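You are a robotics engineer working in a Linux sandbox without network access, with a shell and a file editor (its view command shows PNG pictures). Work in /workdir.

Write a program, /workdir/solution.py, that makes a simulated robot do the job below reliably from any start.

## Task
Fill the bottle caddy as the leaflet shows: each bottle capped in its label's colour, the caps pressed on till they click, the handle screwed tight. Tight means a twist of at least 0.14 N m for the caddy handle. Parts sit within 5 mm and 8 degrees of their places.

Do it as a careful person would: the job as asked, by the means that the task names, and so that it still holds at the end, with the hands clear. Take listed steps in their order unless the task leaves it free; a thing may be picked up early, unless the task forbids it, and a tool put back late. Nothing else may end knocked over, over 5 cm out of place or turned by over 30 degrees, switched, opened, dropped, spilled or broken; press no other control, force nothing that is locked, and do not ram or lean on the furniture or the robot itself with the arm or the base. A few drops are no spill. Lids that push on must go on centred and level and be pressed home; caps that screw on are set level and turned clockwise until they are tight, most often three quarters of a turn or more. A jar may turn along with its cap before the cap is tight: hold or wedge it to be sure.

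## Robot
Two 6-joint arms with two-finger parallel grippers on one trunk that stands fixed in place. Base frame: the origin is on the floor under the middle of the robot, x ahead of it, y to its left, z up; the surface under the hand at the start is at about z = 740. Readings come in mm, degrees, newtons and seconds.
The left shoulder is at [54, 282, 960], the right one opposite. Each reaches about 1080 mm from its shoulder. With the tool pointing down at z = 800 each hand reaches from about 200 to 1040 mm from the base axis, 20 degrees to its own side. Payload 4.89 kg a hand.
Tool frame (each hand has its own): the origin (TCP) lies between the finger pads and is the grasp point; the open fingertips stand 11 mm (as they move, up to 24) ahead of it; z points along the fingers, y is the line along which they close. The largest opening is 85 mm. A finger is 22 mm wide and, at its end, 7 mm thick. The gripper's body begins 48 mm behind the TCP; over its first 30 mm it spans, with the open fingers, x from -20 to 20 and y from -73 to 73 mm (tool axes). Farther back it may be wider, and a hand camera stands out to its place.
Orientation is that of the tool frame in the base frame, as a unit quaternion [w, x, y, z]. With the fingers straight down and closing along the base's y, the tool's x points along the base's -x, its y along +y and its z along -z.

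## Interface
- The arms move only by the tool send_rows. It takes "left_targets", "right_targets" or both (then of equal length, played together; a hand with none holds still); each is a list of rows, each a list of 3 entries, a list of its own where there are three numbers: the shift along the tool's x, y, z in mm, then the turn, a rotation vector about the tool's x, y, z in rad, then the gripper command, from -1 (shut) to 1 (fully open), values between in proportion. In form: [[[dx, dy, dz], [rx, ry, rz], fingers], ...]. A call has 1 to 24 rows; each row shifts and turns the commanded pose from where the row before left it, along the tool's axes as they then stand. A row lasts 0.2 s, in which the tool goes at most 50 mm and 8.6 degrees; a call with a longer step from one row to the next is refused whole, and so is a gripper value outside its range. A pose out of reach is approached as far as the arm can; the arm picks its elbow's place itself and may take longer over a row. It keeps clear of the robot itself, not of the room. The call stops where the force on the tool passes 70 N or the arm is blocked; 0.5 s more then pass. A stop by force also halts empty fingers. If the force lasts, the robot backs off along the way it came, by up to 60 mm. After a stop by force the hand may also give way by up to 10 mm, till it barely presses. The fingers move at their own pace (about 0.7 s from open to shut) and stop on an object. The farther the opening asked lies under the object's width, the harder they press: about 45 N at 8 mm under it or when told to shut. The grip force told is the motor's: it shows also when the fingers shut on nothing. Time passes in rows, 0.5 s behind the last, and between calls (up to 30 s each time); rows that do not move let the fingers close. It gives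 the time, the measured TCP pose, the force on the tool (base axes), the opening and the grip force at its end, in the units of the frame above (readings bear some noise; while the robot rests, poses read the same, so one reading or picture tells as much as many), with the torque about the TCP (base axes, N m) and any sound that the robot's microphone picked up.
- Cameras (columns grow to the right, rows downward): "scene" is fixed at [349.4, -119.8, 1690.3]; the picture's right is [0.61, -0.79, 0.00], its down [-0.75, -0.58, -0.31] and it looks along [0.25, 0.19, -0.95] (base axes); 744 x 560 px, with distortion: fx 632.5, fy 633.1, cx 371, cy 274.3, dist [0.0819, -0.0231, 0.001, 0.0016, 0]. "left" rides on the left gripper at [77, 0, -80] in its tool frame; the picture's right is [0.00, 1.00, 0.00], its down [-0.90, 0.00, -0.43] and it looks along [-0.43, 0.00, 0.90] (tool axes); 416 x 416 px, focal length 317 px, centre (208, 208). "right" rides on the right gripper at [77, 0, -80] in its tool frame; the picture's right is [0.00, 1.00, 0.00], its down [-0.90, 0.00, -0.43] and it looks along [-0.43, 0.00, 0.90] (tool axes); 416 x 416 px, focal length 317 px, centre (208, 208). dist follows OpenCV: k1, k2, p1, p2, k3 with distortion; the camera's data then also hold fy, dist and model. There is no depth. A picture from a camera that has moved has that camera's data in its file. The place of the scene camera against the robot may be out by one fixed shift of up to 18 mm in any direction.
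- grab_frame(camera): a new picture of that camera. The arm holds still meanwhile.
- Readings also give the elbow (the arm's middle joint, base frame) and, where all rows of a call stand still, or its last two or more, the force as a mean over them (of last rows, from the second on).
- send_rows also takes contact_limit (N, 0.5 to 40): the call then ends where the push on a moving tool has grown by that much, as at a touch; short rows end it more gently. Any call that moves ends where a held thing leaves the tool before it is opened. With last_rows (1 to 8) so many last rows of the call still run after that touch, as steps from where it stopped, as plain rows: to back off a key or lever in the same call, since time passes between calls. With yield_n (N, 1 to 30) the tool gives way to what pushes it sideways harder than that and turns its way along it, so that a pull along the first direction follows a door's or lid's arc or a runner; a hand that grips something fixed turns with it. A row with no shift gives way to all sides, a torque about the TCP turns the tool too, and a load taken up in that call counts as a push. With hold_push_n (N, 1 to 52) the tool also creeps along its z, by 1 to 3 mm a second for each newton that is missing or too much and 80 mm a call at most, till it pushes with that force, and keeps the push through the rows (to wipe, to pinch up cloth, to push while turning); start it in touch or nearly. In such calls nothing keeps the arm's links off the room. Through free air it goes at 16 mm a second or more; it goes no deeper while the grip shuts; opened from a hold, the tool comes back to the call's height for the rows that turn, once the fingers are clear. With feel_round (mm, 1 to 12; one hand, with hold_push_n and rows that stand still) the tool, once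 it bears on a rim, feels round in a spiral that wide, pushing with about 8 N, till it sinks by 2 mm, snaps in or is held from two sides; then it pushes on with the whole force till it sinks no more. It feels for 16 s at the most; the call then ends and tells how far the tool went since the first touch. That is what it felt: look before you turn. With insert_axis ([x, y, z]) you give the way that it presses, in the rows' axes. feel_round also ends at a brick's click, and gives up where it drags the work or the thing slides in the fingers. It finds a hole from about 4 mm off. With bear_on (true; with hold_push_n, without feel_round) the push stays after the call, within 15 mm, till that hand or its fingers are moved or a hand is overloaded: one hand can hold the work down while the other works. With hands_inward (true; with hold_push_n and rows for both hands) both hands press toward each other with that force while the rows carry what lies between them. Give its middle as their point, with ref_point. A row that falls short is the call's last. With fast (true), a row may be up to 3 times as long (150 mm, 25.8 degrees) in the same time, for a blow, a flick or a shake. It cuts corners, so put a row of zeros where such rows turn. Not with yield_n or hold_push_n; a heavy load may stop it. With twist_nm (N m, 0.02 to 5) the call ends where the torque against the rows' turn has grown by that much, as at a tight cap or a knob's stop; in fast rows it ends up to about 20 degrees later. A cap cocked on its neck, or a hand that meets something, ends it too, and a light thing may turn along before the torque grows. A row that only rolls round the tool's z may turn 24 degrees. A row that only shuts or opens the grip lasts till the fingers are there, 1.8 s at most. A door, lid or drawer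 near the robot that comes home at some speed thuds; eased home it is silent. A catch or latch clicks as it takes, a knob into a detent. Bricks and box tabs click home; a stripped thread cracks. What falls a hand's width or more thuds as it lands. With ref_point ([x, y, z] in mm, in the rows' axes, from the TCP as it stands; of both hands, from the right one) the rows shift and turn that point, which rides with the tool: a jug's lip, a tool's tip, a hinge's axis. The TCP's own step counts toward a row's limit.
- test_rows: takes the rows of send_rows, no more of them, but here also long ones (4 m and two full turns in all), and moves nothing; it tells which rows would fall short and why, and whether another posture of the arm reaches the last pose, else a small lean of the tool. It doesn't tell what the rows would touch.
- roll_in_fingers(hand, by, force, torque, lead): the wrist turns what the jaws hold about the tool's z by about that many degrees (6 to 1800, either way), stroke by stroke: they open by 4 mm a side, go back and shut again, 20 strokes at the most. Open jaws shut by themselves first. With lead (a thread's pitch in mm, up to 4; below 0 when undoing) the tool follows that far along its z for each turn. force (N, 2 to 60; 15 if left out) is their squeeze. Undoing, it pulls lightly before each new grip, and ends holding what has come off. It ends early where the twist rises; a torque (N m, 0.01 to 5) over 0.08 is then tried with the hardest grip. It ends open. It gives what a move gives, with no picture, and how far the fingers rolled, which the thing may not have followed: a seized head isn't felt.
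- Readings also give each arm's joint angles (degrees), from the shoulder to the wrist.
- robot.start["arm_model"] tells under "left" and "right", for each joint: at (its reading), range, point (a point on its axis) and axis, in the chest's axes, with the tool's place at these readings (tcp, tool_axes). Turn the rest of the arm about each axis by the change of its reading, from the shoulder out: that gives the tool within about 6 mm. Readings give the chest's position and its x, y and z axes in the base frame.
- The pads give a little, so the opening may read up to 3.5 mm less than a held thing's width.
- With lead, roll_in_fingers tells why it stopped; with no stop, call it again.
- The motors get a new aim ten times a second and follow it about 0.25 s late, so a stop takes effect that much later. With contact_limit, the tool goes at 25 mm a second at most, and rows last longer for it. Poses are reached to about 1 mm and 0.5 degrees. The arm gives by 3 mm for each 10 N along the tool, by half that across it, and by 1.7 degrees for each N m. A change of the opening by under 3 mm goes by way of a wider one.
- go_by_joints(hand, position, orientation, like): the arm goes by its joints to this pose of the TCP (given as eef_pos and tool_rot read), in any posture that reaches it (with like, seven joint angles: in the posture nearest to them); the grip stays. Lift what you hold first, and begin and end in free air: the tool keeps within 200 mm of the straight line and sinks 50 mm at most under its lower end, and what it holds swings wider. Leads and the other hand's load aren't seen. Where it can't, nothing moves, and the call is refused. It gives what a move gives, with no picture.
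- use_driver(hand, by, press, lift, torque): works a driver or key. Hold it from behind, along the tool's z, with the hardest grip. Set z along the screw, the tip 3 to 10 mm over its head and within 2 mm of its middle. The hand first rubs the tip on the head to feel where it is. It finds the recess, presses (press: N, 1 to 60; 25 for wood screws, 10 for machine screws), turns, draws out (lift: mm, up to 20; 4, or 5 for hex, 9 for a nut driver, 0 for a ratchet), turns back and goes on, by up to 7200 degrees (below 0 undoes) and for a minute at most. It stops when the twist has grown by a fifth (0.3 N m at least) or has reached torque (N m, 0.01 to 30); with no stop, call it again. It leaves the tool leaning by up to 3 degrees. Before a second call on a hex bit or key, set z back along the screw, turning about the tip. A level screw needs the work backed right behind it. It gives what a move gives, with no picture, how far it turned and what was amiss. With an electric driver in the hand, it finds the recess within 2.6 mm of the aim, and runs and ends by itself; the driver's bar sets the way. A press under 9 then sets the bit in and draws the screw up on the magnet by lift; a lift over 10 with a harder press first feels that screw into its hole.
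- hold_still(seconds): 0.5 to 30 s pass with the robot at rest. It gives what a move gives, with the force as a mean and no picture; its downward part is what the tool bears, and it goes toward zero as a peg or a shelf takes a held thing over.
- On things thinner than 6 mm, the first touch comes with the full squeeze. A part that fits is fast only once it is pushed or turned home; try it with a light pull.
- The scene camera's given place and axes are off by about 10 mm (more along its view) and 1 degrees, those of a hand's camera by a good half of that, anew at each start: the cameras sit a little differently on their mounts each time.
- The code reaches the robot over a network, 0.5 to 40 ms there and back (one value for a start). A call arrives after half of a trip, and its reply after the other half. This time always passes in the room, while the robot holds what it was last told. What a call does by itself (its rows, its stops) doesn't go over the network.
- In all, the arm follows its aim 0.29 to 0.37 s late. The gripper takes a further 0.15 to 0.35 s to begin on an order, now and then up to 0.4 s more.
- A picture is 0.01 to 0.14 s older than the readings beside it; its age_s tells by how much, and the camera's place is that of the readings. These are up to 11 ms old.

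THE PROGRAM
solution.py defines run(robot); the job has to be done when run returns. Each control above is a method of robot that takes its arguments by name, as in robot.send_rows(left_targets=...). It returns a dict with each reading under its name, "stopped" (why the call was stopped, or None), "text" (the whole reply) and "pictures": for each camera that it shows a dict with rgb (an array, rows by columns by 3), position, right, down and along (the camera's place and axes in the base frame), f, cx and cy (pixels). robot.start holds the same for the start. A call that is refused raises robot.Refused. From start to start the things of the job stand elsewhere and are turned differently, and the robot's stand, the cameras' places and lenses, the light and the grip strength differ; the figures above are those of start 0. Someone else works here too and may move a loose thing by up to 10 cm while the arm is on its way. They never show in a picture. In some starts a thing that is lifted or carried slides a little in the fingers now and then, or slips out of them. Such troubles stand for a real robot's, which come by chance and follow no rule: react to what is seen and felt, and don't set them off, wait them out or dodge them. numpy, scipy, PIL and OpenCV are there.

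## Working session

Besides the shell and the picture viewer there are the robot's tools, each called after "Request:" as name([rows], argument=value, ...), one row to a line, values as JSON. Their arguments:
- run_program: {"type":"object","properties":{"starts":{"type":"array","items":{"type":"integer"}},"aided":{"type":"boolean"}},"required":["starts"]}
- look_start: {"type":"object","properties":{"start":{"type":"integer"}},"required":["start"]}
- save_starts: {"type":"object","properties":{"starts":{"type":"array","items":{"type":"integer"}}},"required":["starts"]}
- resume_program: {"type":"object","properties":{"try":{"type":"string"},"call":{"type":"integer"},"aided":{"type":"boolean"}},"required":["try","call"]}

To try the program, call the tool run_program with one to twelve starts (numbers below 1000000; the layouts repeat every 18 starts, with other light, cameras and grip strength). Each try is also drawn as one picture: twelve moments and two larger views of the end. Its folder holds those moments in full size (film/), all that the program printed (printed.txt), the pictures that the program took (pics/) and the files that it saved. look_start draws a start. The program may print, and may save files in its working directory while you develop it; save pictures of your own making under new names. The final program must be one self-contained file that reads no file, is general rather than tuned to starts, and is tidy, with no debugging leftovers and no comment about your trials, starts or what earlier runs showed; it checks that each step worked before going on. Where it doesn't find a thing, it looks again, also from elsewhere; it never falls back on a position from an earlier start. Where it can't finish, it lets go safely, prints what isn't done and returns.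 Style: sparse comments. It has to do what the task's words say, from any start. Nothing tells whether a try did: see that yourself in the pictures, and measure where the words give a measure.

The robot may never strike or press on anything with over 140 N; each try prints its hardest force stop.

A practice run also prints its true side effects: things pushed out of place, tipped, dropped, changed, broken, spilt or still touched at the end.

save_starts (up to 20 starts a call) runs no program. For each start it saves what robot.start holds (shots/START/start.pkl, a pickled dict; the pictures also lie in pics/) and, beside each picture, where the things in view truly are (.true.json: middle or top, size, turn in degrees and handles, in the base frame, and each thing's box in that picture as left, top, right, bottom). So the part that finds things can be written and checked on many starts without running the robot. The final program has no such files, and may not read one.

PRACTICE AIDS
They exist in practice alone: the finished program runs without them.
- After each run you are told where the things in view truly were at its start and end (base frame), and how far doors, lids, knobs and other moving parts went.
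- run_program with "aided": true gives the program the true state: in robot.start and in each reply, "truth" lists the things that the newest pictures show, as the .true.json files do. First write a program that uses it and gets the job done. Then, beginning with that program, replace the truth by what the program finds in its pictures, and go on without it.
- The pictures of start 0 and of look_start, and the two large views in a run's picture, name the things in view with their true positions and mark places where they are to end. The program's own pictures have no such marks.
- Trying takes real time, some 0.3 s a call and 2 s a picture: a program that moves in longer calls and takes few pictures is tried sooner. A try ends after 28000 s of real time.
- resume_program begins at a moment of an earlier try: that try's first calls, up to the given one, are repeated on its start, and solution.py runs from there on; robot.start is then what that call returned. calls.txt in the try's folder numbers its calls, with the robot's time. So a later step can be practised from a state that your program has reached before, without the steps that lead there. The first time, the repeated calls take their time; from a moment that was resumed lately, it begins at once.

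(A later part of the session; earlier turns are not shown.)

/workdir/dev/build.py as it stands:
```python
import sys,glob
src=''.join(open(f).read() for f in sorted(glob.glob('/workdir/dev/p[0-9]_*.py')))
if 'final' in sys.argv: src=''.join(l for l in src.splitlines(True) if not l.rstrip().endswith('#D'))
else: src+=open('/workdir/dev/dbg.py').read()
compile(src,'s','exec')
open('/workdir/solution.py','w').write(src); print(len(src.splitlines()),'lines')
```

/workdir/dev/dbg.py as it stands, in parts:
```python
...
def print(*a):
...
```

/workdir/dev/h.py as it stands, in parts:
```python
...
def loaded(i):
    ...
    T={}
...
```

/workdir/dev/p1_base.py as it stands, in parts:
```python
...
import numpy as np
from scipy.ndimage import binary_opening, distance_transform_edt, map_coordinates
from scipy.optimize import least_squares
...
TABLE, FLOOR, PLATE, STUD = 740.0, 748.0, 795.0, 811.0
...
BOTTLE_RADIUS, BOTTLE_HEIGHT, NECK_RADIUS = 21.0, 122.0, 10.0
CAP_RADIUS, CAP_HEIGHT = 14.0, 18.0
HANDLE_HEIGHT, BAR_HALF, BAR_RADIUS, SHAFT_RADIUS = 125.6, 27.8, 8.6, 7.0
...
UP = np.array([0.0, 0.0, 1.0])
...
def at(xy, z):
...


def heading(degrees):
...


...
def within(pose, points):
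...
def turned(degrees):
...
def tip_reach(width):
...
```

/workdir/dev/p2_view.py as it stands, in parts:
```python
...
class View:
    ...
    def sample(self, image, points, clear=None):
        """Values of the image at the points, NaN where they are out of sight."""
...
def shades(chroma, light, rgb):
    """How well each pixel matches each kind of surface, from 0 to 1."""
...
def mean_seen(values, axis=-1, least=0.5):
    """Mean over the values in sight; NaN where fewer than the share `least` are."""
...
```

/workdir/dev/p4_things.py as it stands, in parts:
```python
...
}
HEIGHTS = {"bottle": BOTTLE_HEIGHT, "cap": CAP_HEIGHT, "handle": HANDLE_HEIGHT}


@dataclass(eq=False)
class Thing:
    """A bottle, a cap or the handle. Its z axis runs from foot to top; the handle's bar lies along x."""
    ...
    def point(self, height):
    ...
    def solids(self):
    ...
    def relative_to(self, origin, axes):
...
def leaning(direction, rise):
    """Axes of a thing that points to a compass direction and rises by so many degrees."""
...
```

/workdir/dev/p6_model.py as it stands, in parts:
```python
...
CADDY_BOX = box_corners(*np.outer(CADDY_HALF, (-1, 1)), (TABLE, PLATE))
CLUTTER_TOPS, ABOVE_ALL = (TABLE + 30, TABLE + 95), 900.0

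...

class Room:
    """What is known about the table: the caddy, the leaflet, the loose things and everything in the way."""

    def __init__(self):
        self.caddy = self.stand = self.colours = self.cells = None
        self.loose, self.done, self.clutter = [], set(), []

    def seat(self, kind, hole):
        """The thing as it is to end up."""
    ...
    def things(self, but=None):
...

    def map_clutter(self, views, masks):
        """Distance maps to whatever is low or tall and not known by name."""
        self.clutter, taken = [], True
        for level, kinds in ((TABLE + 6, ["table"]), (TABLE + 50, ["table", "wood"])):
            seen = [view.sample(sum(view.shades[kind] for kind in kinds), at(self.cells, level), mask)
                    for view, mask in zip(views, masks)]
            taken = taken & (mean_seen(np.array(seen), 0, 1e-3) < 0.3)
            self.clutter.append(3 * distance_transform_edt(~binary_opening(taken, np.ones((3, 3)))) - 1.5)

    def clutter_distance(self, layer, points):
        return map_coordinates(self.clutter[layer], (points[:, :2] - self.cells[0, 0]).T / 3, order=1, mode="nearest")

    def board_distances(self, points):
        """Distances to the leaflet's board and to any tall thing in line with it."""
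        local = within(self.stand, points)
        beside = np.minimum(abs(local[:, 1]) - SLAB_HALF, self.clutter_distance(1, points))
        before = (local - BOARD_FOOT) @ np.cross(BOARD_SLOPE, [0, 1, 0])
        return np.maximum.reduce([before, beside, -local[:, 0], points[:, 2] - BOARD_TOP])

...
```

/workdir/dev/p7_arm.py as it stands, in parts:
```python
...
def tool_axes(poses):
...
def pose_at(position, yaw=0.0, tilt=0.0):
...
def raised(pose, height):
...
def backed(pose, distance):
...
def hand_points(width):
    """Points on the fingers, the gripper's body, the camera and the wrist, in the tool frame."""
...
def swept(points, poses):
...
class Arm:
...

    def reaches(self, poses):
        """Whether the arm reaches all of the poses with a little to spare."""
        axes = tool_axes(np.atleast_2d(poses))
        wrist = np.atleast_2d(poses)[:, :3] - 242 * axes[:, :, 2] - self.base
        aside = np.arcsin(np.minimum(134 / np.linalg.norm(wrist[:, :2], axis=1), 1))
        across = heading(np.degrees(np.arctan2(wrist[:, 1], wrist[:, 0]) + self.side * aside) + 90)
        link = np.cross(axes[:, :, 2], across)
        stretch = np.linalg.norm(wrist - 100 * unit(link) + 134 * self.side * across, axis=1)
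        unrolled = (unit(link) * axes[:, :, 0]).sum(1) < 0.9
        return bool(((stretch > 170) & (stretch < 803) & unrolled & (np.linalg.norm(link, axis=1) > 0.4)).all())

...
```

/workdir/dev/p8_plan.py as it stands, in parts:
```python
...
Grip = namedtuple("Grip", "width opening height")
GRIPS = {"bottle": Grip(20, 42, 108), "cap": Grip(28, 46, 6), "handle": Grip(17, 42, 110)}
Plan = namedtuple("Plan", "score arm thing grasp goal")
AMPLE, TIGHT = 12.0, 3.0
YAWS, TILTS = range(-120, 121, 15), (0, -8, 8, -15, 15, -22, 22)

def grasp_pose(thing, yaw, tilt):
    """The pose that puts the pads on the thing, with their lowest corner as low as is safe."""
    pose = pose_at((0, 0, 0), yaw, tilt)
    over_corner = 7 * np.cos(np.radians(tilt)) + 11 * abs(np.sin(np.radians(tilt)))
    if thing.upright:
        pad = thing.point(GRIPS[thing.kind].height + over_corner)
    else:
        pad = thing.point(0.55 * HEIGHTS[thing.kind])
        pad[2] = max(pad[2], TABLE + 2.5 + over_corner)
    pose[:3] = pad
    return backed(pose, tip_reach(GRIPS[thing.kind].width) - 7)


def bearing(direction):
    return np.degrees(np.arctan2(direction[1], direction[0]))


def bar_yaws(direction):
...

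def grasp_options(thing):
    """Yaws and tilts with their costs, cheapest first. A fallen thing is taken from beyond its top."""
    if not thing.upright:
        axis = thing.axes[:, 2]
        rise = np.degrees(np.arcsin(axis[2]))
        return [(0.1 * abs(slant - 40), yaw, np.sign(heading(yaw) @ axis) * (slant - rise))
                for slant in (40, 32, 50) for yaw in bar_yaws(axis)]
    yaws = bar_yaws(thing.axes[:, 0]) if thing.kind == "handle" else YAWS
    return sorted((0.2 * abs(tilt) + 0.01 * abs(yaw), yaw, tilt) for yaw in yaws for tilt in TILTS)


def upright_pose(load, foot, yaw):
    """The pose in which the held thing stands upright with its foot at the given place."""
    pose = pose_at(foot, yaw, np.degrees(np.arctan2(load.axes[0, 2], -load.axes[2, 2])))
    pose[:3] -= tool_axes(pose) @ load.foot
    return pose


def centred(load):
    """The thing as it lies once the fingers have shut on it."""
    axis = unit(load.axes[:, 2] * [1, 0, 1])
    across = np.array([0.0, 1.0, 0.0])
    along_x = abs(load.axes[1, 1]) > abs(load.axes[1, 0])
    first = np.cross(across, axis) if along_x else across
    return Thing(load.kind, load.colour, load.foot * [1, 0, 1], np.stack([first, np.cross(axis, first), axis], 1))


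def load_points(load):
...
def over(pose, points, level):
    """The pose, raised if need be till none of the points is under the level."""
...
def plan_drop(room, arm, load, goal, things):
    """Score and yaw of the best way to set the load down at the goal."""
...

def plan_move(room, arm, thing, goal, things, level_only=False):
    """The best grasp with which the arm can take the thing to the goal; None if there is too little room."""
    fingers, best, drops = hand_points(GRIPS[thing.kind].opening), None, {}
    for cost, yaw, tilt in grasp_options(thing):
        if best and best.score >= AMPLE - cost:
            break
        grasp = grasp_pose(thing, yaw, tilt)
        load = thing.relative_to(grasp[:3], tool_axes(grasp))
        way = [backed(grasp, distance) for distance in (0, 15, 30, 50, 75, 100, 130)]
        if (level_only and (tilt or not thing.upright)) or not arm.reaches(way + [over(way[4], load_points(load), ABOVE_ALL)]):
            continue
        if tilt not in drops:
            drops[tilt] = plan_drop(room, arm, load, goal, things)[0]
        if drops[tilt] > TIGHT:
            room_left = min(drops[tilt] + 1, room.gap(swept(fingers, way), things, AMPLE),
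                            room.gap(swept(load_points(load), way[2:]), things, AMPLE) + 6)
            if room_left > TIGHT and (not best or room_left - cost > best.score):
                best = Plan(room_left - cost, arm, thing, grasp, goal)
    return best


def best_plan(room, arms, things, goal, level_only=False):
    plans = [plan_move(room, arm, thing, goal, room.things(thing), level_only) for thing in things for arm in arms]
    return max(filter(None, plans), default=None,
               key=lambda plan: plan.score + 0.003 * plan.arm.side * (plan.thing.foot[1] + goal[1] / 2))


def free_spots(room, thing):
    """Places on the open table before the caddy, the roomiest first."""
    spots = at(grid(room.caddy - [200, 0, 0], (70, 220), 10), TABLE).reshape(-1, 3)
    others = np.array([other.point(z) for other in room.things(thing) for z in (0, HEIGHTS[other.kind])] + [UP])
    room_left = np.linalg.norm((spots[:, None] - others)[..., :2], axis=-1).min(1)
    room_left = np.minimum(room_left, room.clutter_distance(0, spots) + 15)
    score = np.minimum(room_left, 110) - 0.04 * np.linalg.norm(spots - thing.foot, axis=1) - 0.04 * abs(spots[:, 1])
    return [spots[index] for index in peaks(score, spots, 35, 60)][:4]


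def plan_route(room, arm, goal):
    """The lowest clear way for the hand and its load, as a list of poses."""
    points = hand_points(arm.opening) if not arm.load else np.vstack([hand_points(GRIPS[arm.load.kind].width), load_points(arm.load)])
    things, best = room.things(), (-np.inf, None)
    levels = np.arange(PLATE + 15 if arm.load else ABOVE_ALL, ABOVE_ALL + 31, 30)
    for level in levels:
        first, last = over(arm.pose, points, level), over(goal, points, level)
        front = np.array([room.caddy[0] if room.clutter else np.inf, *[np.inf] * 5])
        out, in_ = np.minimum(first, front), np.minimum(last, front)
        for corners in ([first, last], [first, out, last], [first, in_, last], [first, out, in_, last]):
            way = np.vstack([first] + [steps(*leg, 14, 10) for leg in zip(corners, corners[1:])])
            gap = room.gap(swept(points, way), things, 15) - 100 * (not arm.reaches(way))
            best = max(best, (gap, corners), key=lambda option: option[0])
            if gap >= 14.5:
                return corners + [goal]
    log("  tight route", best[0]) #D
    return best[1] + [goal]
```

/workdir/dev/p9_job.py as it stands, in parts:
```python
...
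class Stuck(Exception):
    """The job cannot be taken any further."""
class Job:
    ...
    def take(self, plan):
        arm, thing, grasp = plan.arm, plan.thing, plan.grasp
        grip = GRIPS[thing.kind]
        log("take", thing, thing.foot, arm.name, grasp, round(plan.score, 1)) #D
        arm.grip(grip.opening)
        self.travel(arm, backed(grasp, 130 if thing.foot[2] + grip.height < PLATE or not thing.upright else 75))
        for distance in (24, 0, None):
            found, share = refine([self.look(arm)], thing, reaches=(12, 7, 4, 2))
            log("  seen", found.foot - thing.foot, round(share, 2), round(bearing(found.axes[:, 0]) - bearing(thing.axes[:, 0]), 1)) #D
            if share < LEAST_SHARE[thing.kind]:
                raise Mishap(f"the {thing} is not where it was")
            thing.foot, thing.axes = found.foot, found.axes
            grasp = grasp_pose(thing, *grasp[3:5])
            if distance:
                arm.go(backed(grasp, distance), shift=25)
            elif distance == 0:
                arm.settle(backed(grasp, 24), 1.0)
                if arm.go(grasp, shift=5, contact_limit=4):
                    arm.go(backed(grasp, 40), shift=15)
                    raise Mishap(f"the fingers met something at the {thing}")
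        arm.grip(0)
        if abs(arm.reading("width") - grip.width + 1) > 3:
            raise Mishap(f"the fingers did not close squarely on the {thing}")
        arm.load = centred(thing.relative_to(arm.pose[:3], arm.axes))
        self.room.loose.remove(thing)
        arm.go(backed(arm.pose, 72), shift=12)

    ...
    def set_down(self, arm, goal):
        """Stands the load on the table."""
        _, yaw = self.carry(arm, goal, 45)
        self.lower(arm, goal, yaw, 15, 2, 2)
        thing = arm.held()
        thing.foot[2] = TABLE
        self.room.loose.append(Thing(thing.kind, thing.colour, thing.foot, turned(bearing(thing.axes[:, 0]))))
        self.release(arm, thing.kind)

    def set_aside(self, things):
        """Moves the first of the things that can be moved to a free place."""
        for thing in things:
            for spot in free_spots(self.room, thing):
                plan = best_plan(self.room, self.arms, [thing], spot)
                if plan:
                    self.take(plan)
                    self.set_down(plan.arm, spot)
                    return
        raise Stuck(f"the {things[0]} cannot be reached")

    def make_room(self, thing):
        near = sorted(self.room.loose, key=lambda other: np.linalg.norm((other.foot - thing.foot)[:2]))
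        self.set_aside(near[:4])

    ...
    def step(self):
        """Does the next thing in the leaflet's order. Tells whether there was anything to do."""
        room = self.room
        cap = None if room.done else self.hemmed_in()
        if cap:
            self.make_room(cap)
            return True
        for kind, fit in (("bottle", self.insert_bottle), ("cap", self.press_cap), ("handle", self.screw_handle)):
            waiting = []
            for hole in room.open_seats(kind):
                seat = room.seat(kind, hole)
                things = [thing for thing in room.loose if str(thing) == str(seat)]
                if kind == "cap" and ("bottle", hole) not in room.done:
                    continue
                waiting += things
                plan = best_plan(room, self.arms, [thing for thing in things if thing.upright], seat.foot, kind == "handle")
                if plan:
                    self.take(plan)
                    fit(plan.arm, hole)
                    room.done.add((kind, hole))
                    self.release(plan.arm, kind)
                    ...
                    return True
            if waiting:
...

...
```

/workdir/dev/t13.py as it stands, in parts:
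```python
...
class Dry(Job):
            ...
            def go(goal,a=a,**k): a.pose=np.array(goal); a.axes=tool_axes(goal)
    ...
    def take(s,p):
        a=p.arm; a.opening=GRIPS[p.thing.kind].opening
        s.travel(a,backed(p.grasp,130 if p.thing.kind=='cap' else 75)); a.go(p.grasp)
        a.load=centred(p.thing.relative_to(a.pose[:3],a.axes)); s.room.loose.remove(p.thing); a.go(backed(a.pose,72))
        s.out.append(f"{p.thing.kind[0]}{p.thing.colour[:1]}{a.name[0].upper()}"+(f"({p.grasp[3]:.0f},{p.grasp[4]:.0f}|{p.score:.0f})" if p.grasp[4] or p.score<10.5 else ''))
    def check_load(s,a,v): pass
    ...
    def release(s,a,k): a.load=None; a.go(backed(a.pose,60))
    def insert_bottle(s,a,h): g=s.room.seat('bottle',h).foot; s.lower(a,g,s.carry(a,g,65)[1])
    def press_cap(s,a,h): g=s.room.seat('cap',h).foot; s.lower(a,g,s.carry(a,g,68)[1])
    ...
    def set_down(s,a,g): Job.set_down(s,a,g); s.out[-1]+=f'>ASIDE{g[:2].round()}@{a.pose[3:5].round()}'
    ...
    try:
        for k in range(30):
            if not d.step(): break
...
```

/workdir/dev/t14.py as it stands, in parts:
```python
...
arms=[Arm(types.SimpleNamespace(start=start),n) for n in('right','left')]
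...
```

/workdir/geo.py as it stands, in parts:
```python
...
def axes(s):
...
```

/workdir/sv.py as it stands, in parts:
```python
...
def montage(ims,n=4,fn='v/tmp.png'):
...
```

View /workdir/v/tmp.png

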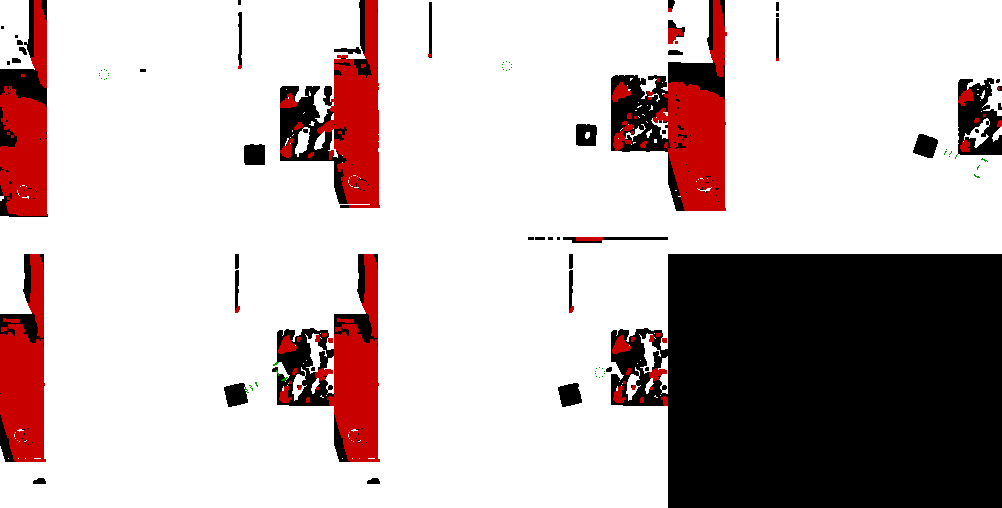

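```bash
cd /workdir/dev; python3 - <<'E'
s=open('p6_model.py').read()
old=s[s.index('    def map_clutter'):s.index('    def clutter_distance')]
new='''    def map_clutter(self, views, masks):
        """Distance maps to whatever else hides the table; the inside of such a patch may be tall."""
        low, high = (mean_seen(np.array([view.sample(view.shades["table"], at(self.cells, level), mask)
                                         for view, mask in zip(views, masks)]), 0, 1e-3) for level in (TABLE + 6, TABLE + 60))
        taken = binary_opening(binary_closing(low < 0.3, np.ones((3, 3))), np.ones((4, 4)))
        tall = binary_erosion(binary_fill_holes(taken), iterations=4) & (high < 0.25)
        self.clutter = [3 * distance_transform_edt(~layer) - 1.5 for layer in (taken, tall)]

'''
s=s.replace(old,new).replace("-local[:, 0], points[:, 2] - BOARD_TOP])","-local[:, 0], SLAB_TOP - points[:, 2], points[:, 2] - BOARD_TOP])")
s=s.replace("(TABLE + 30, TABLE + 95)","(TABLE + 30, TABLE + 88)")
open('p6_model.py','w').write(s)
s=open('p1_base.py').read()
s=s.replace("from scipy.ndimage import binary_opening, distance_transform_edt, map_coordinates","from scipy.ndimage import (binary_closing, binary_erosion, binary_fill_holes, binary_opening, distance_transform_edt,\n                           map_coordinates)")
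open('p1_base.py','w').write(s)
s=open('p8_plan.py').read()
s=s.replace('Grip(20, 42, 108), "cap": Grip(28, 46, 6), "handle": Grip(17, 42, 110)','Grip(20, 36, 108), "cap": Grip(28, 42, 6), "handle": Grip(17, 30, 110)')
s=s.replace('Plan = namedtuple("Plan", "score arm thing grasp goal")','Grasp = namedtuple("Grasp", "cost yaw tilt height")\nPlan = namedtuple("Plan", "score arm thing grasp")')
old=s[s.index('def grasp_pose'):s.index('def bearing')]
new='''def grasp_pose(thing, grasp):
    """The pose that puts the pads on the thing, with their lowest corner no lower than is safe."""
    over_corner = 7 * np.cos(np.radians(grasp.tilt)) + 11 * abs(np.sin(np.radians(grasp.tilt)))
    pad = thing.point(grasp.height + over_corner * thing.upright)
    pad[2] = max(pad[2], TABLE + 2.5 + over_corner)
    return backed(pose_at(pad, grasp.yaw, grasp.tilt), tip_reach(GRIPS[thing.kind].width) - 7)


def lifted(pose, thing, distance):
    return backed(pose, distance) if thing.upright else raised(pose, distance)


'''
s=s.replace(old,new)
old=s[s.index('def grasp_options'):s.index('def upright_pose')]
new='''def grasp_options(thing):
    """Grasps, the handiest first. A fallen thing is taken at a slant from the side of its top."""
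    if not thing.upright:
        axis = thing.axes[:, 2]
        rise = np.degrees(np.arcsin(axis[2]))
        return sorted(Grasp(0.15 * (40 - slant) + 0.04 * abs(height - 70), yaw, np.sign(heading(yaw) @ axis) * (slant - rise), height)
                      for slant in (40, 32, 24) for height in (85, 70, 55, 40, 28) for yaw in bar_yaws(axis))
    yaws = bar_yaws(thing.axes[:, 0]) if thing.kind == "handle" else YAWS
    return sorted(Grasp(0.2 * abs(tilt) + 0.01 * abs(yaw), yaw, tilt, GRIPS[thing.kind].height) for yaw in yaws for tilt in TILTS)


'''
s=s.replace(old,new)
old=s[s.index('    for cost, yaw, tilt in grasp_options'):s.index('def best_plan')]
new='''    for grasp in grasp_options(thing):
        if best and best.score >= AMPLE - grasp.cost:
            break
        pose, hold = grasp_pose(thing, grasp), (grasp.tilt, grasp.height)
        load = thing.relative_to(pose[:3], tool_axes(pose))
        way = [backed(pose, distance) for distance in (0, 15, 30, 50, 75, 100, 130)]
        lift = [lifted(pose, thing, distance) for distance in (30, 50, 72)]
        if (level_only and grasp.tilt) or not arm.reaches(way + [over(lift[-1], load_points(load), ABOVE_ALL)]):
            continue
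        if hold not in drops:
            drops[hold] = plan_drop(room, arm, load, goal, things)[0]
        if drops[hold] > TIGHT:
            gap = min(drops[hold] + 1, room.gap(swept(fingers, way), things, AMPLE),
                      room.gap(swept(load_points(load), lift), things, AMPLE) + 6)
            if gap > TIGHT and (not best or gap - grasp.cost > best.score):
                best = Plan(gap - grasp.cost, arm, thing, grasp)
    return best


'''
s=s.replace(old,new)
s=s.replace("not arm.reaches(way))","not arm.reaches(way, 812))")
open('p8_plan.py','w').write(s)
s=open('p7_arm.py').read()
s=s.replace('''    def reaches(self, poses):
        """Whether the arm reaches all of the poses with a little to spare."""''','''    def reaches(self, poses, farthest=803):
        """Whether the arm reaches all of the poses; upper arm and forearm together measure 817 mm."""''').replace("(stretch < 803)","(stretch < farthest)")
open('p7_arm.py','w').write(s)
s=open('p9_job.py').read()
s=s.replace("arm, thing, grasp = plan.arm, plan.thing, plan.grasp","arm, thing, grasp = plan.arm, plan.thing, grasp_pose(plan.thing, plan.grasp)")
s=s.replace("grasp = grasp_pose(thing, *grasp[3:5])","grasp = grasp_pose(thing, plan.grasp)")
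s=s.replace("arm.go(backed(arm.pose, 72), shift=12)","arm.go(lifted(arm.pose, thing, 72), shift=12)")
old=s[s.index('    def set_aside'):s.index('    def insert_bottle')]
new='''    def set_aside(self, thing, depth=3):
        """Stands the thing on a free place, or else first a neighbour that is in the way."""
        room = self.room
        spots = free_spots(room, thing)
        for spot in spots:
            plan = best_plan(room, self.arms, [thing], spot)
            if plan:
                self.take(plan)
                self.set_down(plan.arm, spot)
                return
        near = sorted(room.loose, key=lambda other: np.linalg.norm((other.point(HEIGHTS[other.kind] / 2) - thing.foot)[:2]))
        near.remove(thing)
        for count in range(1, min(len(near), 4) + 1) if depth and spots else []:
            rest = [other for other in room.things(thing) if other not in near[:count]]
            if any(plan_move(room, arm, thing, spots[0], rest) for arm in self.arms):
                self.set_aside(near[count - 1], depth - 1)
                return
        raise Stuck(f"the {thing} cannot be reached")

'''
s=s.replace(old,new).replace("self.make_room(","self.set_aside(")
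open('p9_job.py','w').write(s)
s=open('t13.py').read()
s=s.replace("a=p.arm; a.opening","g=grasp_pose(p.thing,p.grasp); a=p.arm; a.opening").replace("backed(p.grasp,130","backed(g,130").replace("a.go(p.grasp)","a.go(g)").replace("a.go(backed(a.pose,72))","a.go(lifted(a.pose,p.thing,72))")
s=s.replace("({p.grasp[3]:.0f},{p.grasp[4]:.0f}|{p.score:.0f})\" if p.grasp[4] or p.score<10.5","({g[3]:.0f},{g[4]:.0f},{p.grasp.height}|{p.score+p.grasp.cost:.0f})\" if g[4] or p.score+p.grasp.cost<11").replace("range(30)","range(23)")
open('t13.py','w').write(s)
E
export OMP_NUM_THREADS=1; (python3 t11.py 0 1 2 3 4 5 6 7 8 > o1 2>&1 &  python3 t11.py 9 10 11 12 13 14 15 16 17 > o2 2>&1; wait); grep -c True o1 o2; (timeout 300 python3 -u t13.py 0 1 2 3 4 5 6 7 8 > o1 2>&1 & timeout 300 python3 -u t13.py 9 10 11 12 13 14 15 16 17 > o2 2>&1; wait); cat o1 o2 | sed -E 's/ [bc][grby][LR]\b([^(>])/\1/g; s/ [bc][grby][LR]\b([^(>])/\1/g'
```

```text
o1:9
o2:9
0 17 22 byR byL cgL(-60,0,6|10) crL(0,0,6|10) cbL(0,0,6|10) cyR(0,0,6|10) cgR(-30,0,6|10) crL(0,0,6|10) cbR(0,0,6|10) cyR(0,0,6|10) hR
1 17 28 crR(0,-15,6|12)>ASIDE[ 476. -123.]@[  0. -15.] cyL(0,-22,6|12)>ASIDE[ 496. -233.]@[  0. -22.] byR byR cgL(-60,0,6|10) crR(0,0,6|10) cbL(45,0,6|10) cyR(0,0,6|10) cgR(0,0,6|10) crR(0,-8,6|11) cbR(45,15,6|10) cyL(0,0,6|10) hR(4,0,110|9)
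2 17 30 crL(0,-8,6|8)>ASIDE[374. 221.]@[ 0. -8.] byL bgR(-90,8,108|12) cgL(0,0,6|10) crL(0,0,6|10) cbL(-45,0,6|10) cyL(0,0,6|10) cgL(-75,0,6|10) crL(30,0,6|9) cbL(0,0,6|10) cyL(0,0,6|10) hR
3 17 19 byL byR cgL(0,0,6|10) crL(0,0,6|10) cbL(0,0,6|10) cyL(0,0,6|10) cgR(0,0,6|10) crL(0,0,6|10) cbR(30,0,6|10) cyL(30,0,6|10) hL
4 17 12 byR byL cgL(0,0,6|10) crL(-75,0,6|10) cbL(0,0,6|10) cyL(-45,0,6|10) cgR(0,0,6|10) crR(0,0,6|10) cbL(0,0,6|10) cyR(0,0,6|10) hR
5 17 14 byR byL(0,-8,108|12) cgL(0,0,6|10) crL(0,0,6|10) cbL(0,0,6|10) cyR(0,0,6|10) cgL(0,0,6|10) crR(75,0,6|10) cbR(60,-8,6|11) cyR(0,0,6|10) hR
6 17 15 byL bgL(0,-8,108|12) cgL(0,0,6|10) crL(0,0,6|10) cbL(0,0,6|10) cyL(0,0,6|10) cgL(0,0,6|10) crR(0,0,6|10) cbL(0,0,6|10) cyL(0,0,6|10) hL
7 17 21 cyR(0,-8,6|10)>ASIDE[ 369. -124.]@[ 0. -8.] byR byL cgL(0,0,6|10) crR(0,0,6|10) cbL(-15,0,6|10) cyR(0,0,6|10) cgL(0,0,6|10) crR(0,0,6|10) cbR(75,0,6|10) cyL(0,0,6|10) hR
8 17 16 byR byL cgL(0,0,6|10) crL(0,0,6|10) cbR(0,0,6|10) cyL(0,0,6|10) cgL(-90,0,6|10) crR(-30,0,6|10) cbL(0,0,6|10) cyL(-45,0,6|10) hR
9 16 25 byL byR cgL(0,0,6|10) crL(0,0,6|10) cbR(0,0,6|10) cyL(-45,0,6|10) cgL(-75,0,6|10) crR(90,-8,6|10) cbL(0,0,6|10) cyL(0,0,6|10) STUCK the handle cannot be reached
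10 17 22 byL byR cgL(-45,0,6|10) crL(0,0,6|10) cbL(0,0,6|10) cyL(0,0,6|10) cgL(0,0,6|10) crR(30,0,6|10) cbL(0,0,6|10) cyL(0,0,6|10) hR
11 17 30 cgL(0,-15,6|5)>ASIDE[459. 199.]@[  0. -15.] byR byL cgL(0,0,6|10) crR(0,0,6|10) cbL(0,0,6|10) cyR(0,0,6|10) cgL(0,0,6|10) crL(-60,0,6|10) cbR(0,0,6|10) cyR(-45,0,6|10) hR
12 17 17 cgL(0,-15,6|9)>ASIDE[460.  10.]@[-45. -15.] byL bgL(0,-8,108|12) cgL(-60,0,6|10) crL(0,0,6|10) cbL(0,0,6|10) cyL(0,0,6|10) cgL(0,0,6|10) crL(0,0,6|10) cbR(0,0,6|10) cyL(0,0,6|10) hR(88,0,110|8)
13 17 47 cbR(0,-22,6|6)>ASIDE[443. 180.]@[  0. -22.] byR byL cgL(0,0,6|10) crL(0,0,6|10) cbL(0,0,6|10) cyL(0,0,6|10) cgR(0,0,6|10) cbL(0,0,6|10) cyR(0,-15,6|10) hR>ASIDE[533.  -0.]@[0. 0.] crR(0,0,6|10) hR
14 17 16 cbL(-60,-22,6|12)>ASIDE[520. 203.]@[-45. -22.] bbL(0,-8,108|12) brR(0,-15,108|12) cgL(0,0,6|10) crL(0,0,6|10) cbL(0,0,6|10) cyL(0,-8,6|11) cgL(0,0,6|10) crR(0,0,6|10) cbL(0,0,6|10) cyL(0,0,6|10) hR
15 17 14 byR byR cgL(0,0,6|10) crR(60,0,6|10) cbR(0,0,6|10) cyL(0,0,6|10) cgL(-45,0,6|10) crL(0,0,6|10) cbL(0,0,6|10) cyR(0,0,6|10) hR
16 15 52 cbL(0,-15,6|10)>ASIDE[510. 160.]@[  0. -15.] byR byL cgL(0,0,6|10) crL(0,0,6|10) cbL(0,0,6|10) cyR(0,0,6|10) cgR(0,0,6|10) cbL(0,0,6|10) cyR(0,-8,6|11) STUCK the handle cannot be reached
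17 17 28 bbR>ASIDE[ 328. -198.]@[0. 0.] cbR(0,-22,6|9)>ASIDE[378. 132.]@[  0. -22.] byR byL cgR(0,0,6|10) crR(15,0,6|10) cbL(0,0,6|10) cyR(0,0,6|10) cgR(-45,0,6|10) crL(0,0,6|10) cbL(0,0,6|10) cyL(-30,0,6|10) hR
```

```bash
cd /workdir/dev; cat > t15.py <<'E'
from t14 import *
ims=[]
for i,xy in((9,(484,-223)),(16,(572,-219))):
    r=room(i); t=min(r.loose,key=lambda t:np.linalg.norm(t.foot[:2]-xy)); print(i,t,within(r.stand,t.foot))
    r.loose=[t]+[x for x in r.loose if np.linalg.norm(x.foot[:2]-(625,-276))<5]
    o=[]
    for G in grasp_options(t):
        g=grasp_pose(t,G); way=[backed(g,d) for d in (0,15,30,50,75,100,130)]; load=t.relative_to(g[:3],tool_axes(g))
        P=swept(hand_points(GRIPS[t.kind].opening),way)
        gs=[np.maximum(r.clutter_distance(l,P),P[:,2]-top).min().round(1) for l,top in enumerate(CLUTTER_TOPS)]
        o.append((round(r.gap(P,r.things(t),12),1),*gs,round(r.gap(swept(load_points(load),[raised(g,30)]),r.things(t),12),1),round(G.yaw),round(G.tilt),G.height,arms[0].reaches(way),plan_drop(r,arms[0],load,np.array([450,-50,740.]),[])))
    for x in sorted(o)[::-1][:8]: print('  ',*x)
    im=np.full(r.clutter[0].shape+(3,),255,np.uint8); im[r.clutter[0]<0]=0; im[r.clutter[1]<0]=(200,0,0)
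    for p in np.vstack([s for x in r.loose for s in x.solids()]):
        q=((p[:2]-r.cells[0,0])/3).round().astype(int); im[q[0],q[1]]=(0,160,0)
    ims.append(cv2.resize(im[40:190,:150][::-1,::-1],None,fx=3,fy=3,interpolation=0))
    V,cad,T=loaded(i); P=at(r.cells[40:190,:150],770)
    v=max(V,key=lambda v:np.isfinite(v.sample(v.light,P)).sum())
    ims.append(cv2.resize(np.stack([np.nan_to_num(v.sample(v.smooth[...,k],P)) for k in range(3)],-1).clip(0,255).astype(np.uint8)[::-1,::-1],None,fx=3,fy=3))
montage(ims,4,'../v/tmp.png')
E
python3 t15.py
```

```text
9 handle [-264.71 -288.07  748.6 ]
   -1.5 -0.5 -1.5 5.4 65 -42 85 True (np.float64(12.0), 0)
   -1.5 -0.5 -1.5 5.4 -115 42 85 True (np.float64(12.0), 0)
   -1.5 -0.6 -1.5 5.4 65 -26 85 True (np.float64(11.7), 30)
   -1.5 -0.6 -1.5 5.4 65 -34 85 True (np.float64(12.0), 0)
   -1.5 -0.6 -1.5 5.4 -115 34 85 True (np.float64(12.0), 0)
   -1.5 -0.6 -1.5 5.4 -115 26 85 True (np.float64(12.0), 0)
   -1.5 -1.5 -1.5 5.4 65 -26 70 True (np.float64(11.25), 75)
   -1.5 -1.5 -1.5 5.4 65 -26 55 True (np.float64(11.1), 90)
16 handle [-227.48 -246.29  748.6 ]
   9.3 11.7 9.3 3.6 -61 13 28 True (np.float64(-14.168587512039494), 0)
   1.8 16.8 1.8 3.6 -61 13 40 True (np.float64(-2.168587512039494), 0)
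   1.4 16.8 1.4 3.6 119 -13 40 True (np.float64(11.4), 60)
   1.2 11.3 1.2 3.6 -61 21 28 True (np.float64(4.170221915560205), 0)
   -1.0 11.7 -1.0 3.6 119 -13 28 True (np.float64(11.25), 75)
   -1.5 13.5 -1.5 3.6 119 -21 40 True (np.float64(11.55), 45)
   -1.5 13.5 -1.5 3.6 -61 21 40 True (np.float64(12.0), 0)
   -1.5 11.3 -1.5 3.6 119 -21 28 True (np.float64(11.4), 60)
```

View /workdir/v/tmp.png

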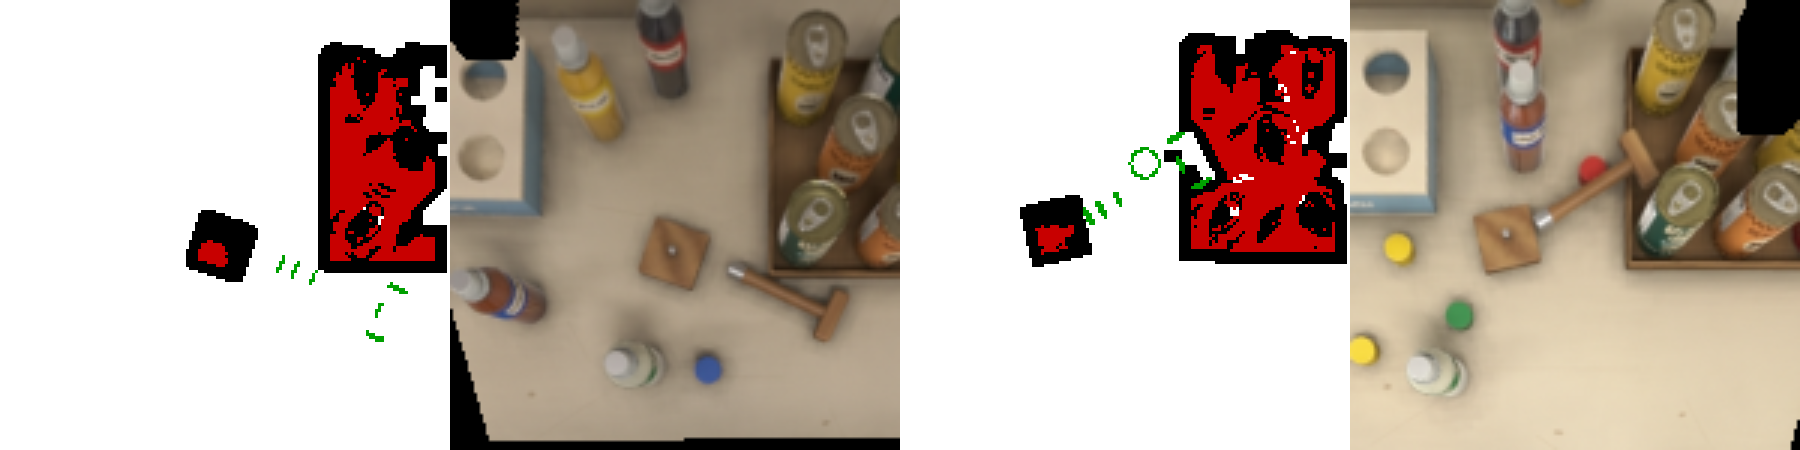

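```bash
cd /workdir/dev; python3 - <<'E'
s=open('p6_model.py').read()
old=s[s.index('    def map_clutter'):s.index('    def clutter_distance')]
new='''    def map_clutter(self, views, masks):
        """Distance maps to whatever else hides the table, and to the inside of wide patches, which may be tall."""
        seen = [view.sample(view.shades["table"], at(self.cells, TABLE + 6), mask) for view, mask in zip(views, masks)]
        taken = reshaped(mean_seen(np.array(seen), 0, 1e-3) < 0.3, (3, -7, 5))
        self.clutter = [3 * distance_transform_edt(~layer) - 1.5 for layer in (taken, reshaped(taken, (11, -35, 17)))]

'''
s=s.replace(old,new)
s=s.replace('''class Room:''','''def reshaped(mask, sizes):
    """The mask grown (or, for a size under zero, shrunk) by one square after the other."""
    for size in sizes:
        mask = (cv2.dilate if size > 0 else cv2.erode)(mask.astype(np.uint8), np.ones((abs(size), abs(size))))
    return mask > 0


class Room:''')
open('p6_model.py','w').write(s)
s=open('p1_base.py').read()
s=s.replace("from scipy.ndimage import (binary_closing, binary_erosion, binary_fill_holes, binary_opening, distance_transform_edt,\n                           map_coordinates)","from scipy.ndimage import distance_transform_edt, map_coordinates")
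open('p1_base.py','w').write(s)
s=open('p4_things.py').read()
s=s.replace('''"handle": HANDLE_HEIGHT}
''','''"handle": HANDLE_HEIGHT}
RADII = {"bottle": BOTTLE_RADIUS, "cap": CAP_RADIUS, "handle": BAR_RADIUS}
''')
open('p4_things.py','w').write(s)
s=open('p8_plan.py').read()
old=s[s.index('        return sorted(Grasp(0.15'):s.index('    yaws = bar_yaws')]
new='''        return sorted(Grasp(cost + 0.03 * abs(height - 70), yaw, np.sign(heading(yaw) @ axis) * (slant - rise), height)
                      for cost, slant in ((0, 40), (1, 32), (6, 12), (6, 0), (6, -12))
                      for height in (70, 55, 40, 26, 14) for yaw in bar_yaws(axis) if slant < 30 or height > 50)
'''
s=s.replace(old,new)
old=s[s.index('def upright_pose'):s.index('def centred')]
new='''def upright_pose(load, place, yaw):
    """The pose in which the held thing stands at the place, or lies there if this hold cannot stand it up."""
    tilt, anchor = np.degrees(np.arctan2(load.axes[0, 2], -load.axes[2, 2])), load.foot
    if abs(tilt) > 68:
        tilt, anchor = tilt - 90 * np.sign(tilt), load.point(HEIGHTS[load.kind] / 2)
        place = place + RADII[load.kind] * UP
    pose = pose_at(place, yaw, tilt)
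    pose[:3] -= tool_axes(pose) @ anchor
    return pose


'''
s=s.replace(old,new).replace("upright_pose","drop_pose")
open('p8_plan.py','w').write(s)
s=open('p9_job.py').read().replace("upright_pose","drop_pose")
s=s.replace('''        thing.foot[2] = TABLE
        self.room.loose.append(Thing(thing.kind, thing.colour, thing.foot, turned(bearing(thing.axes[:, 0]))))
''','''        if thing.upright:
            thing.foot[2], thing.axes = TABLE, turned(bearing(thing.axes[:, 0]))
        else:
            thing.foot[2], thing.axes = TABLE + RADII[thing.kind], leaning(bearing(thing.axes[:, 2]), 0)
        self.room.loose.append(thing)
''')
open('p9_job.py','w').write(s)
s=open('t13.py').read().replace("upright_pose","drop_pose"); open('t13.py','w').write(s)
E
export OMP_NUM_THREADS=1; (python3 t11.py 9 > o1 2>&1 &  python3 t11.py 16 > o2 2>&1; wait); (timeout 300 python3 -u t13.py 9 > o1 2>&1 & timeout 300 python3 -u t13.py 16 > o2 2>&1; wait); cat o1 o2; python3 build.py
```

```text
9 16 28 bgL brL bbL byL bgR brR bbL byR cgL(0,0,6|10) crL(0,0,6|10) cbR(0,0,6|10) cyL(-45,0,6|10) cgL(-75,0,6|10) crR(90,-8,6|10) cbL(0,0,6|10) cyL(0,0,6|10) STUCK the handle cannot be reached
16 17 54 cbL(0,-15,6|10)>ASIDE[510. 160.]@[  0. -15.] bgL brR bbR byR bgR brL bbL byL cgL(0,0,6|10) crL(0,0,6|10) cbL(0,0,6|10) cyR(0,0,6|10) cgR(0,0,6|10) cbL(0,0,6|10) cyR(0,-8,6|11) hR(-61,-23,40|4)>ASIDE[510. -10.]@[  0. -12.] crR(-90,0,6|10) hR(-0,-0,70|11)>ASIDE[450.   0.]@[0. 0.] hL(-0,32,55|11)>ASIDE[390.   0.]@[  0. -58.] hL
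1277 lines
```

```bash
cd /workdir/dev; sed -i 's/np.minimum(room_left, 110)/np.minimum(room_left, 110 if thing.upright else 220)/' p8_plan.py; sed -i 's/for x in sorted(o)\[::-1\]\[:8\]/for x in sorted(o)[::-1][:5]/' t15.py; python3 t15.py
```

```text
9 handle [-264.71 -288.07  748.6 ]
   -1.1 3.6 -1.1 5.4 65 10 14 True (np.float64(11.185276376119623), 15)
   -1.1 3.6 -1.1 5.4 -115 -10 14 True (np.float64(11.335276376119623), 0)
   -1.5 1.8 -1.5 5.4 65 -2 14 True (np.float64(11.898034819994677), 0)
   -1.5 1.8 -1.5 5.4 -115 2 14 True (np.float64(11.898034819994677), 0)
   -1.5 -0.9 -1.5 5.4 65 -14 14 True (np.float64(11.83501310467102), 0)
16 handle [-227.48 -246.29  748.6 ]
   10.8 20.4 15.1 -1.5 119 -1 40 True (np.float64(8.179499141449696), 0)
   10.8 20.4 15.1 -1.5 -61 1 40 True (np.float64(8.179499141449696), 0)
   10.8 10.8 24.0 -1.5 -61 1 26 True (np.float64(8.179499141449583), 0)
   10.8 10.8 21.3 -1.5 119 -1 26 True (np.float64(8.179499141449583), 0)
   9.9 15.8 29.3 -1.5 119 11 40 True (np.float64(10.329502321578275), 0)
```

View /workdir/v/tmp.png

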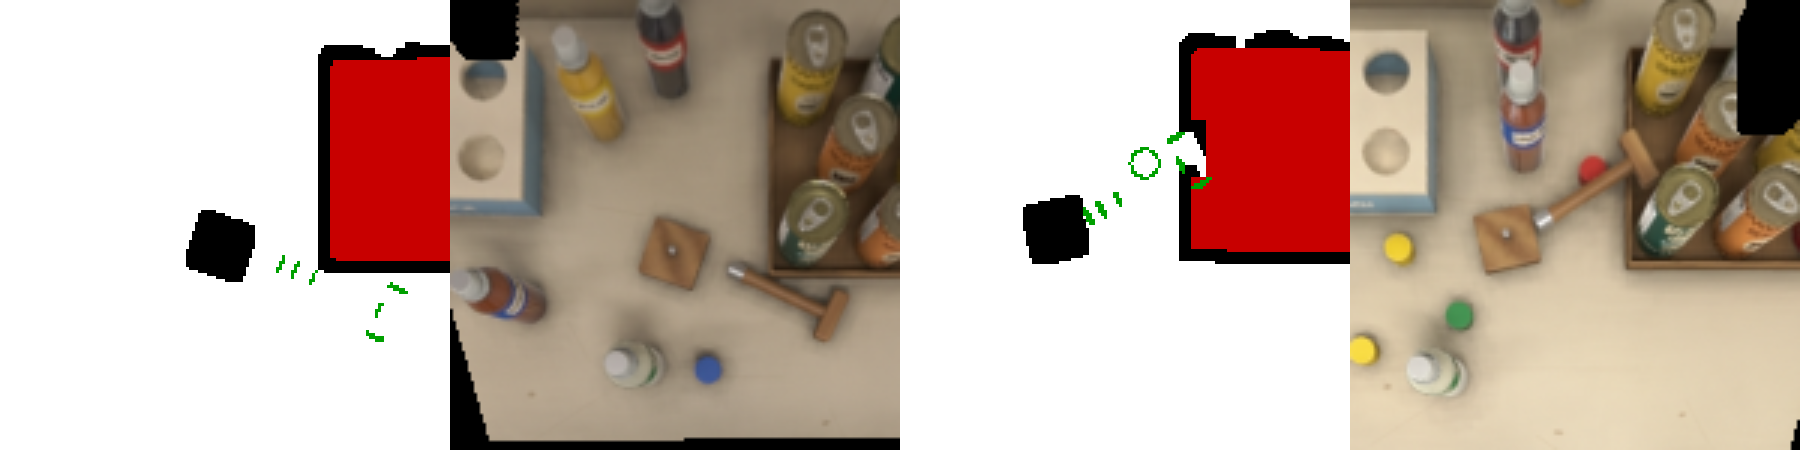

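```bash
cd /workdir/dev; python3 - <<'E'
s=open('p6_model.py').read()
s=s.replace('''        self.clutter = [3 * distance_transform_edt(~layer) - 1.5 for layer in (taken, reshaped(taken, (11, -35, 17)))]
''','''        self.clutter = [3 * np.where(layer, 0.5 - distance_transform_edt(layer), distance_transform_edt(~layer) - 0.5)
                        for layer in (taken, reshaped(taken, (11, -35, 17)))]
''')
open('p6_model.py','w').write(s)
s=open('p8_plan.py').read()
s=s.replace("(6, 12), (6, 0), (6, -12))","(6, 12), (6, 0), (6, -12), (7, -24))")
s=s.replace('''            gap = min(drops[hold] + 1, room.gap(swept(fingers, way), things, AMPLE),
                      room.gap(swept(load_points(load), lift), things, AMPLE) + 6)
            if gap > TIGHT and''','''            gap = min(drops[hold] + 2, room.gap(swept(fingers, way), things, AMPLE))
            if thing.upright:
                gap = min(gap, room.gap(swept(load_points(load), lift), things, AMPLE) + 6)
            if gap > least and''').replace("def plan_move(room, arm, thing, goal, things, level_only=False):","def plan_move(room, arm, thing, goal, things, level_only=False, least=TIGHT):")
s=s.replace("def best_plan(room, arms, things, goal, level_only=False):","def best_plan(room, arms, things, goal, **demands):").replace("room.things(thing), level_only) for","room.things(thing), **demands) for")
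open('p8_plan.py','w').write(s)
s=open('p9_job.py').read()
s=s.replace('seat.foot, kind == "handle")','seat.foot, level_only=kind == "handle")')
old=s[s.index('    def set_aside'):s.index('    def insert_bottle')]
new='''    def plan_aside(self, thing, **demands):
        for spot in free_spots(self.room, thing):
            plan = best_plan(self.room, self.arms, [thing], spot, **demands)
            if plan:
                return plan, spot
        return None

    def plan_clearing(self, thing):
        """Plans to move a neighbour that keeps the hands from the thing."""
        room = self.room
        near = [other for other in room.loose if other is not thing]
        near.sort(key=lambda other: np.linalg.norm((other.point(HEIGHTS[other.kind] / 2) - thing.foot)[:2]))
        for count, neighbour in enumerate(near[:4], 1):
            rest = [other for other in room.things(thing) if other not in near[:count]]
            if any(plan_move(room, arm, thing, spot, rest) for arm in self.arms for spot in free_spots(room, thing)[:1]):
                return self.plan_aside(neighbour)
        return None

    def set_aside(self, thing):
        """Moves the thing to a free place, or else a neighbour; as a last resort, feels for a grasp with no room to spare."""
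        choice = self.plan_aside(thing) or self.plan_clearing(thing) or self.plan_aside(thing, least=-4)
        if not choice:
            raise Stuck(f"the {thing} cannot be reached")
        plan, spot = choice
        self.take(plan)
        self.set_down(plan.arm, spot)

'''
s=s.replace(old,new)
open('p9_job.py','w').write(s)
E
export OMP_NUM_THREADS=1; (python3 t11.py 9 > o1 2>&1 &  python3 t11.py 16 > o2 2>&1; wait); (timeout 300 python3 -u t13.py 9 > o1 2>&1 & timeout 300 python3 -u t13.py 16 > o2 2>&1; wait); cat o1 o2; python3 build.py
```

```text
9 17 11 bgL brL bbL byL bgR brR bbL byR cgL(0,0,6|11) crL(0,0,6|11) cbR(0,0,6|11) cyL(-45,0,6|11) cgL(-75,0,6|11) crR(60,-15,6|11) cbL(0,0,6|11) cyL(0,0,6|11) hR(-115,-22,14|3)>ASIDE[349.  29.]@[  0. -24.] hL(-0,40,70|11)>ASIDE[349.  29.]@[  0. -50.] hL
16 17 52 cbL(0,-15,6|10)>ASIDE[510. 160.]@[  0. -15.] bgL brR bbR byR bgR brL bbL byL cgL(0,0,6|11) crL(0,0,6|11) cbL(0,0,6|11) cyR(0,0,6|11) cgR(0,0,6|11) cbL(0,0,6|11) cyR(0,-8,6|12) hR(-61,1,40|10)>ASIDE[400.   0.]@[ 0. 12.] crR(-90,0,6|11) hL(-0,40,70|11)>ASIDE[390.   0.]@[  0. -50.] hL
1287 lines
```

Request:
run_program(starts=[0,3])

```text
start 0: the program ran to its end; ended at 631 s after 452 calls; force stops 0; side effects: none; picture: runs/013_start0/film.png
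truly, at the start (base frame, mm): bottle caddy middle [680.0, -6.0, 775.0], turned -93.0 degrees; small vinegar bottle middle [634.0, 174.0, 801.0], turned 166.0 degrees; small vinegar bottle middle [700.0, -313.0, 801.0], turned 92.0 degrees; small soy sauce bottle middle [605.0, -210.0, 801.0], turned 110.0 degrees; small soy sauce bottle middle [589.0, 278.0, 801.0], turned -104.0 degrees; small fish sauce bottle middle [669.0, 259.0, 801.0], turned 99.0 degrees; small fish sauce bottle middle [391.0, -52.0, 801.0], turned 166.0 degrees; small cooking oil bottle middle [408.0, 55.0, 801.0], turned 58.0 degrees; small cooking oil bottle middle [702.0, -204.0, 801.0], turned -124.0 degrees; bottle cap middle [496.0, 283.0, 749.0], turned -119.0 degrees; bottle cap middle [529.0, -105.0, 749.0], turned 157.0 degrees; bottle cap middle [516.0, 128.0, 749.0], turned 172.0 degrees; bottle cap middle [537.0, 11.0, 749.0], turned 9.0 degrees; bottle cap middle [495.0, -163.0, 749.0], turned -73.0 degrees; bottle cap middle [558.0, 211.0, 749.0], turned 161.0 degrees; bottle cap middle [508.0, -55.0, 749.0], turned -95.0 degrees
truly, at the end (base frame, mm): bottle caddy middle [680.0, -7.0, 775.0], turned -93.0 degrees; small vinegar bottle middle [647.0, 89.0, 809.0], turned 166.0 degrees; small vinegar bottle middle [725.0, 87.0, 809.0], turned 92.0 degrees; small soy sauce bottle middle [643.0, 28.0, 809.0], turned 110.0 degrees; small soy sauce bottle middle [720.0, 23.0, 809.0], turned -104.0 degrees; small fish sauce bottle middle [716.0, -43.0, 809.0], turned 98.0 degrees; small fish sauce bottle middle [640.0, -36.0, 809.0], turned 165.0 degrees; small cooking oil bottle middle [635.0, -100.0, 809.0], turned 57.0 degrees; small cooking oil bottle middle [713.0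, -105.0, 809.0], turned -124.0 degrees; bottle cap middle [725.0, 87.0, 863.0], turned -60.0 degrees; bottle cap middle [647.0, 89.0, 863.0], turned -174.0 degrees; bottle cap middle [720.0, 23.0, 863.0], turned 172.0 degrees; bottle cap middle [643.0, 28.0, 863.0], turned 9.0 degrees; bottle cap middle [640.0, -36.0, 863.0], turned -73.0 degrees; bottle cap middle [716.0, -43.0, 863.0], turned 161.0 degrees; bottle cap middle [635.0, -100.0, 863.0], turned -96.0 degrees
17 done

start 3: the program ran to its end; ended at 739 s after 537 calls; force stops 0; side effects: none; picture: runs/013_start3/film.png
truly, at the start (base frame, mm): bottle caddy middle [622.0, 74.0, 775.0], turned -91.0 degrees; small vinegar bottle middle [568.0, 395.0, 801.0], turned 83.0 degrees; small vinegar bottle middle [781.0, -242.0, 801.0], turned -86.0 degrees; small soy sauce bottle middle [698.0, -110.0, 801.0], turned -27.0 degrees; small soy sauce bottle middle [645.0, 345.0, 801.0], turned 118.0 degrees; small fish sauce bottle middle [650.0, 265.0, 801.0], turned 28.0 degrees; small fish sauce bottle middle [354.0, -55.0, 801.0], turned 61.0 degrees; small cooking oil bottle middle [576.0, 298.0, 801.0], turned 79.0 degrees; small cooking oil bottle middle [451.0, -59.0, 801.0], turned -65.0 degrees; bottle cap middle [398.0, -189.0, 749.0], turned -137.0 degrees; bottle cap middle [470.0, 316.0, 749.0], turned -143.0 degrees; bottle cap middle [315.0, 74.0, 749.0], turned -4.0 degrees; bottle cap middle [402.0, 220.0, 749.0], turned 163.0 degrees; bottle cap middle [686.0, -197.0, 749.0], turned 169.0 degrees; bottle cap middle [496.0, 141.0, 749.0], turned 155.0 degrees; bottle cap middle [391.0, 150.0, 749.0], turned -163.0 degrees
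truly, at the end (base frame, mm): bottle caddy middle [622.0, 73.0, 775.0], turned -92.0 degrees; small vinegar bottle middle [663.0, 169.0, 809.0], turned 81.0 degrees; small vinegar bottle middle [586.0, 169.0, 809.0], turned -86.0 degrees; small soy sauce bottle middle [585.0, 106.0, 809.0], turned -28.0 degrees; small soy sauce bottle middle [661.0, 103.0, 809.0], turned 118.0 degrees; small fish sauce bottle middle [659.0, 41.0, 809.0], turned 28.0 degrees; small fish sauce bottle middle [584.0, 43.0, 809.0], turned 61.0 degrees; small cooking oil bottle middle [658.0, -25.0, 809.0], turned 78.0 degrees; small cooking oil bottle middle [582.0, -21.0, 809.0], turned -65.0 degrees; bottle cap middle [586.0, 169.0, 863.0], turned -138.0 degrees; bottle cap middle [663.0, 169.0, 863.0], turned -144.0 degrees; bottle cap middle [585.0, 106.0, 863.0], turned -5.0 degrees; bottle cap middle [661.0, 103.0, 863.0], turned 163.0 degrees; bottle cap middle [584.0, 43.0, 863.0], turned 139.0 degrees; bottle cap middle [659.0, 41.0, 863.0], turned 154.0 degrees; bottle cap middle [658.0, -25.0, 863.0], turned -163.0 degrees
Looking again: the blue cap is not where it was.
17 done
```

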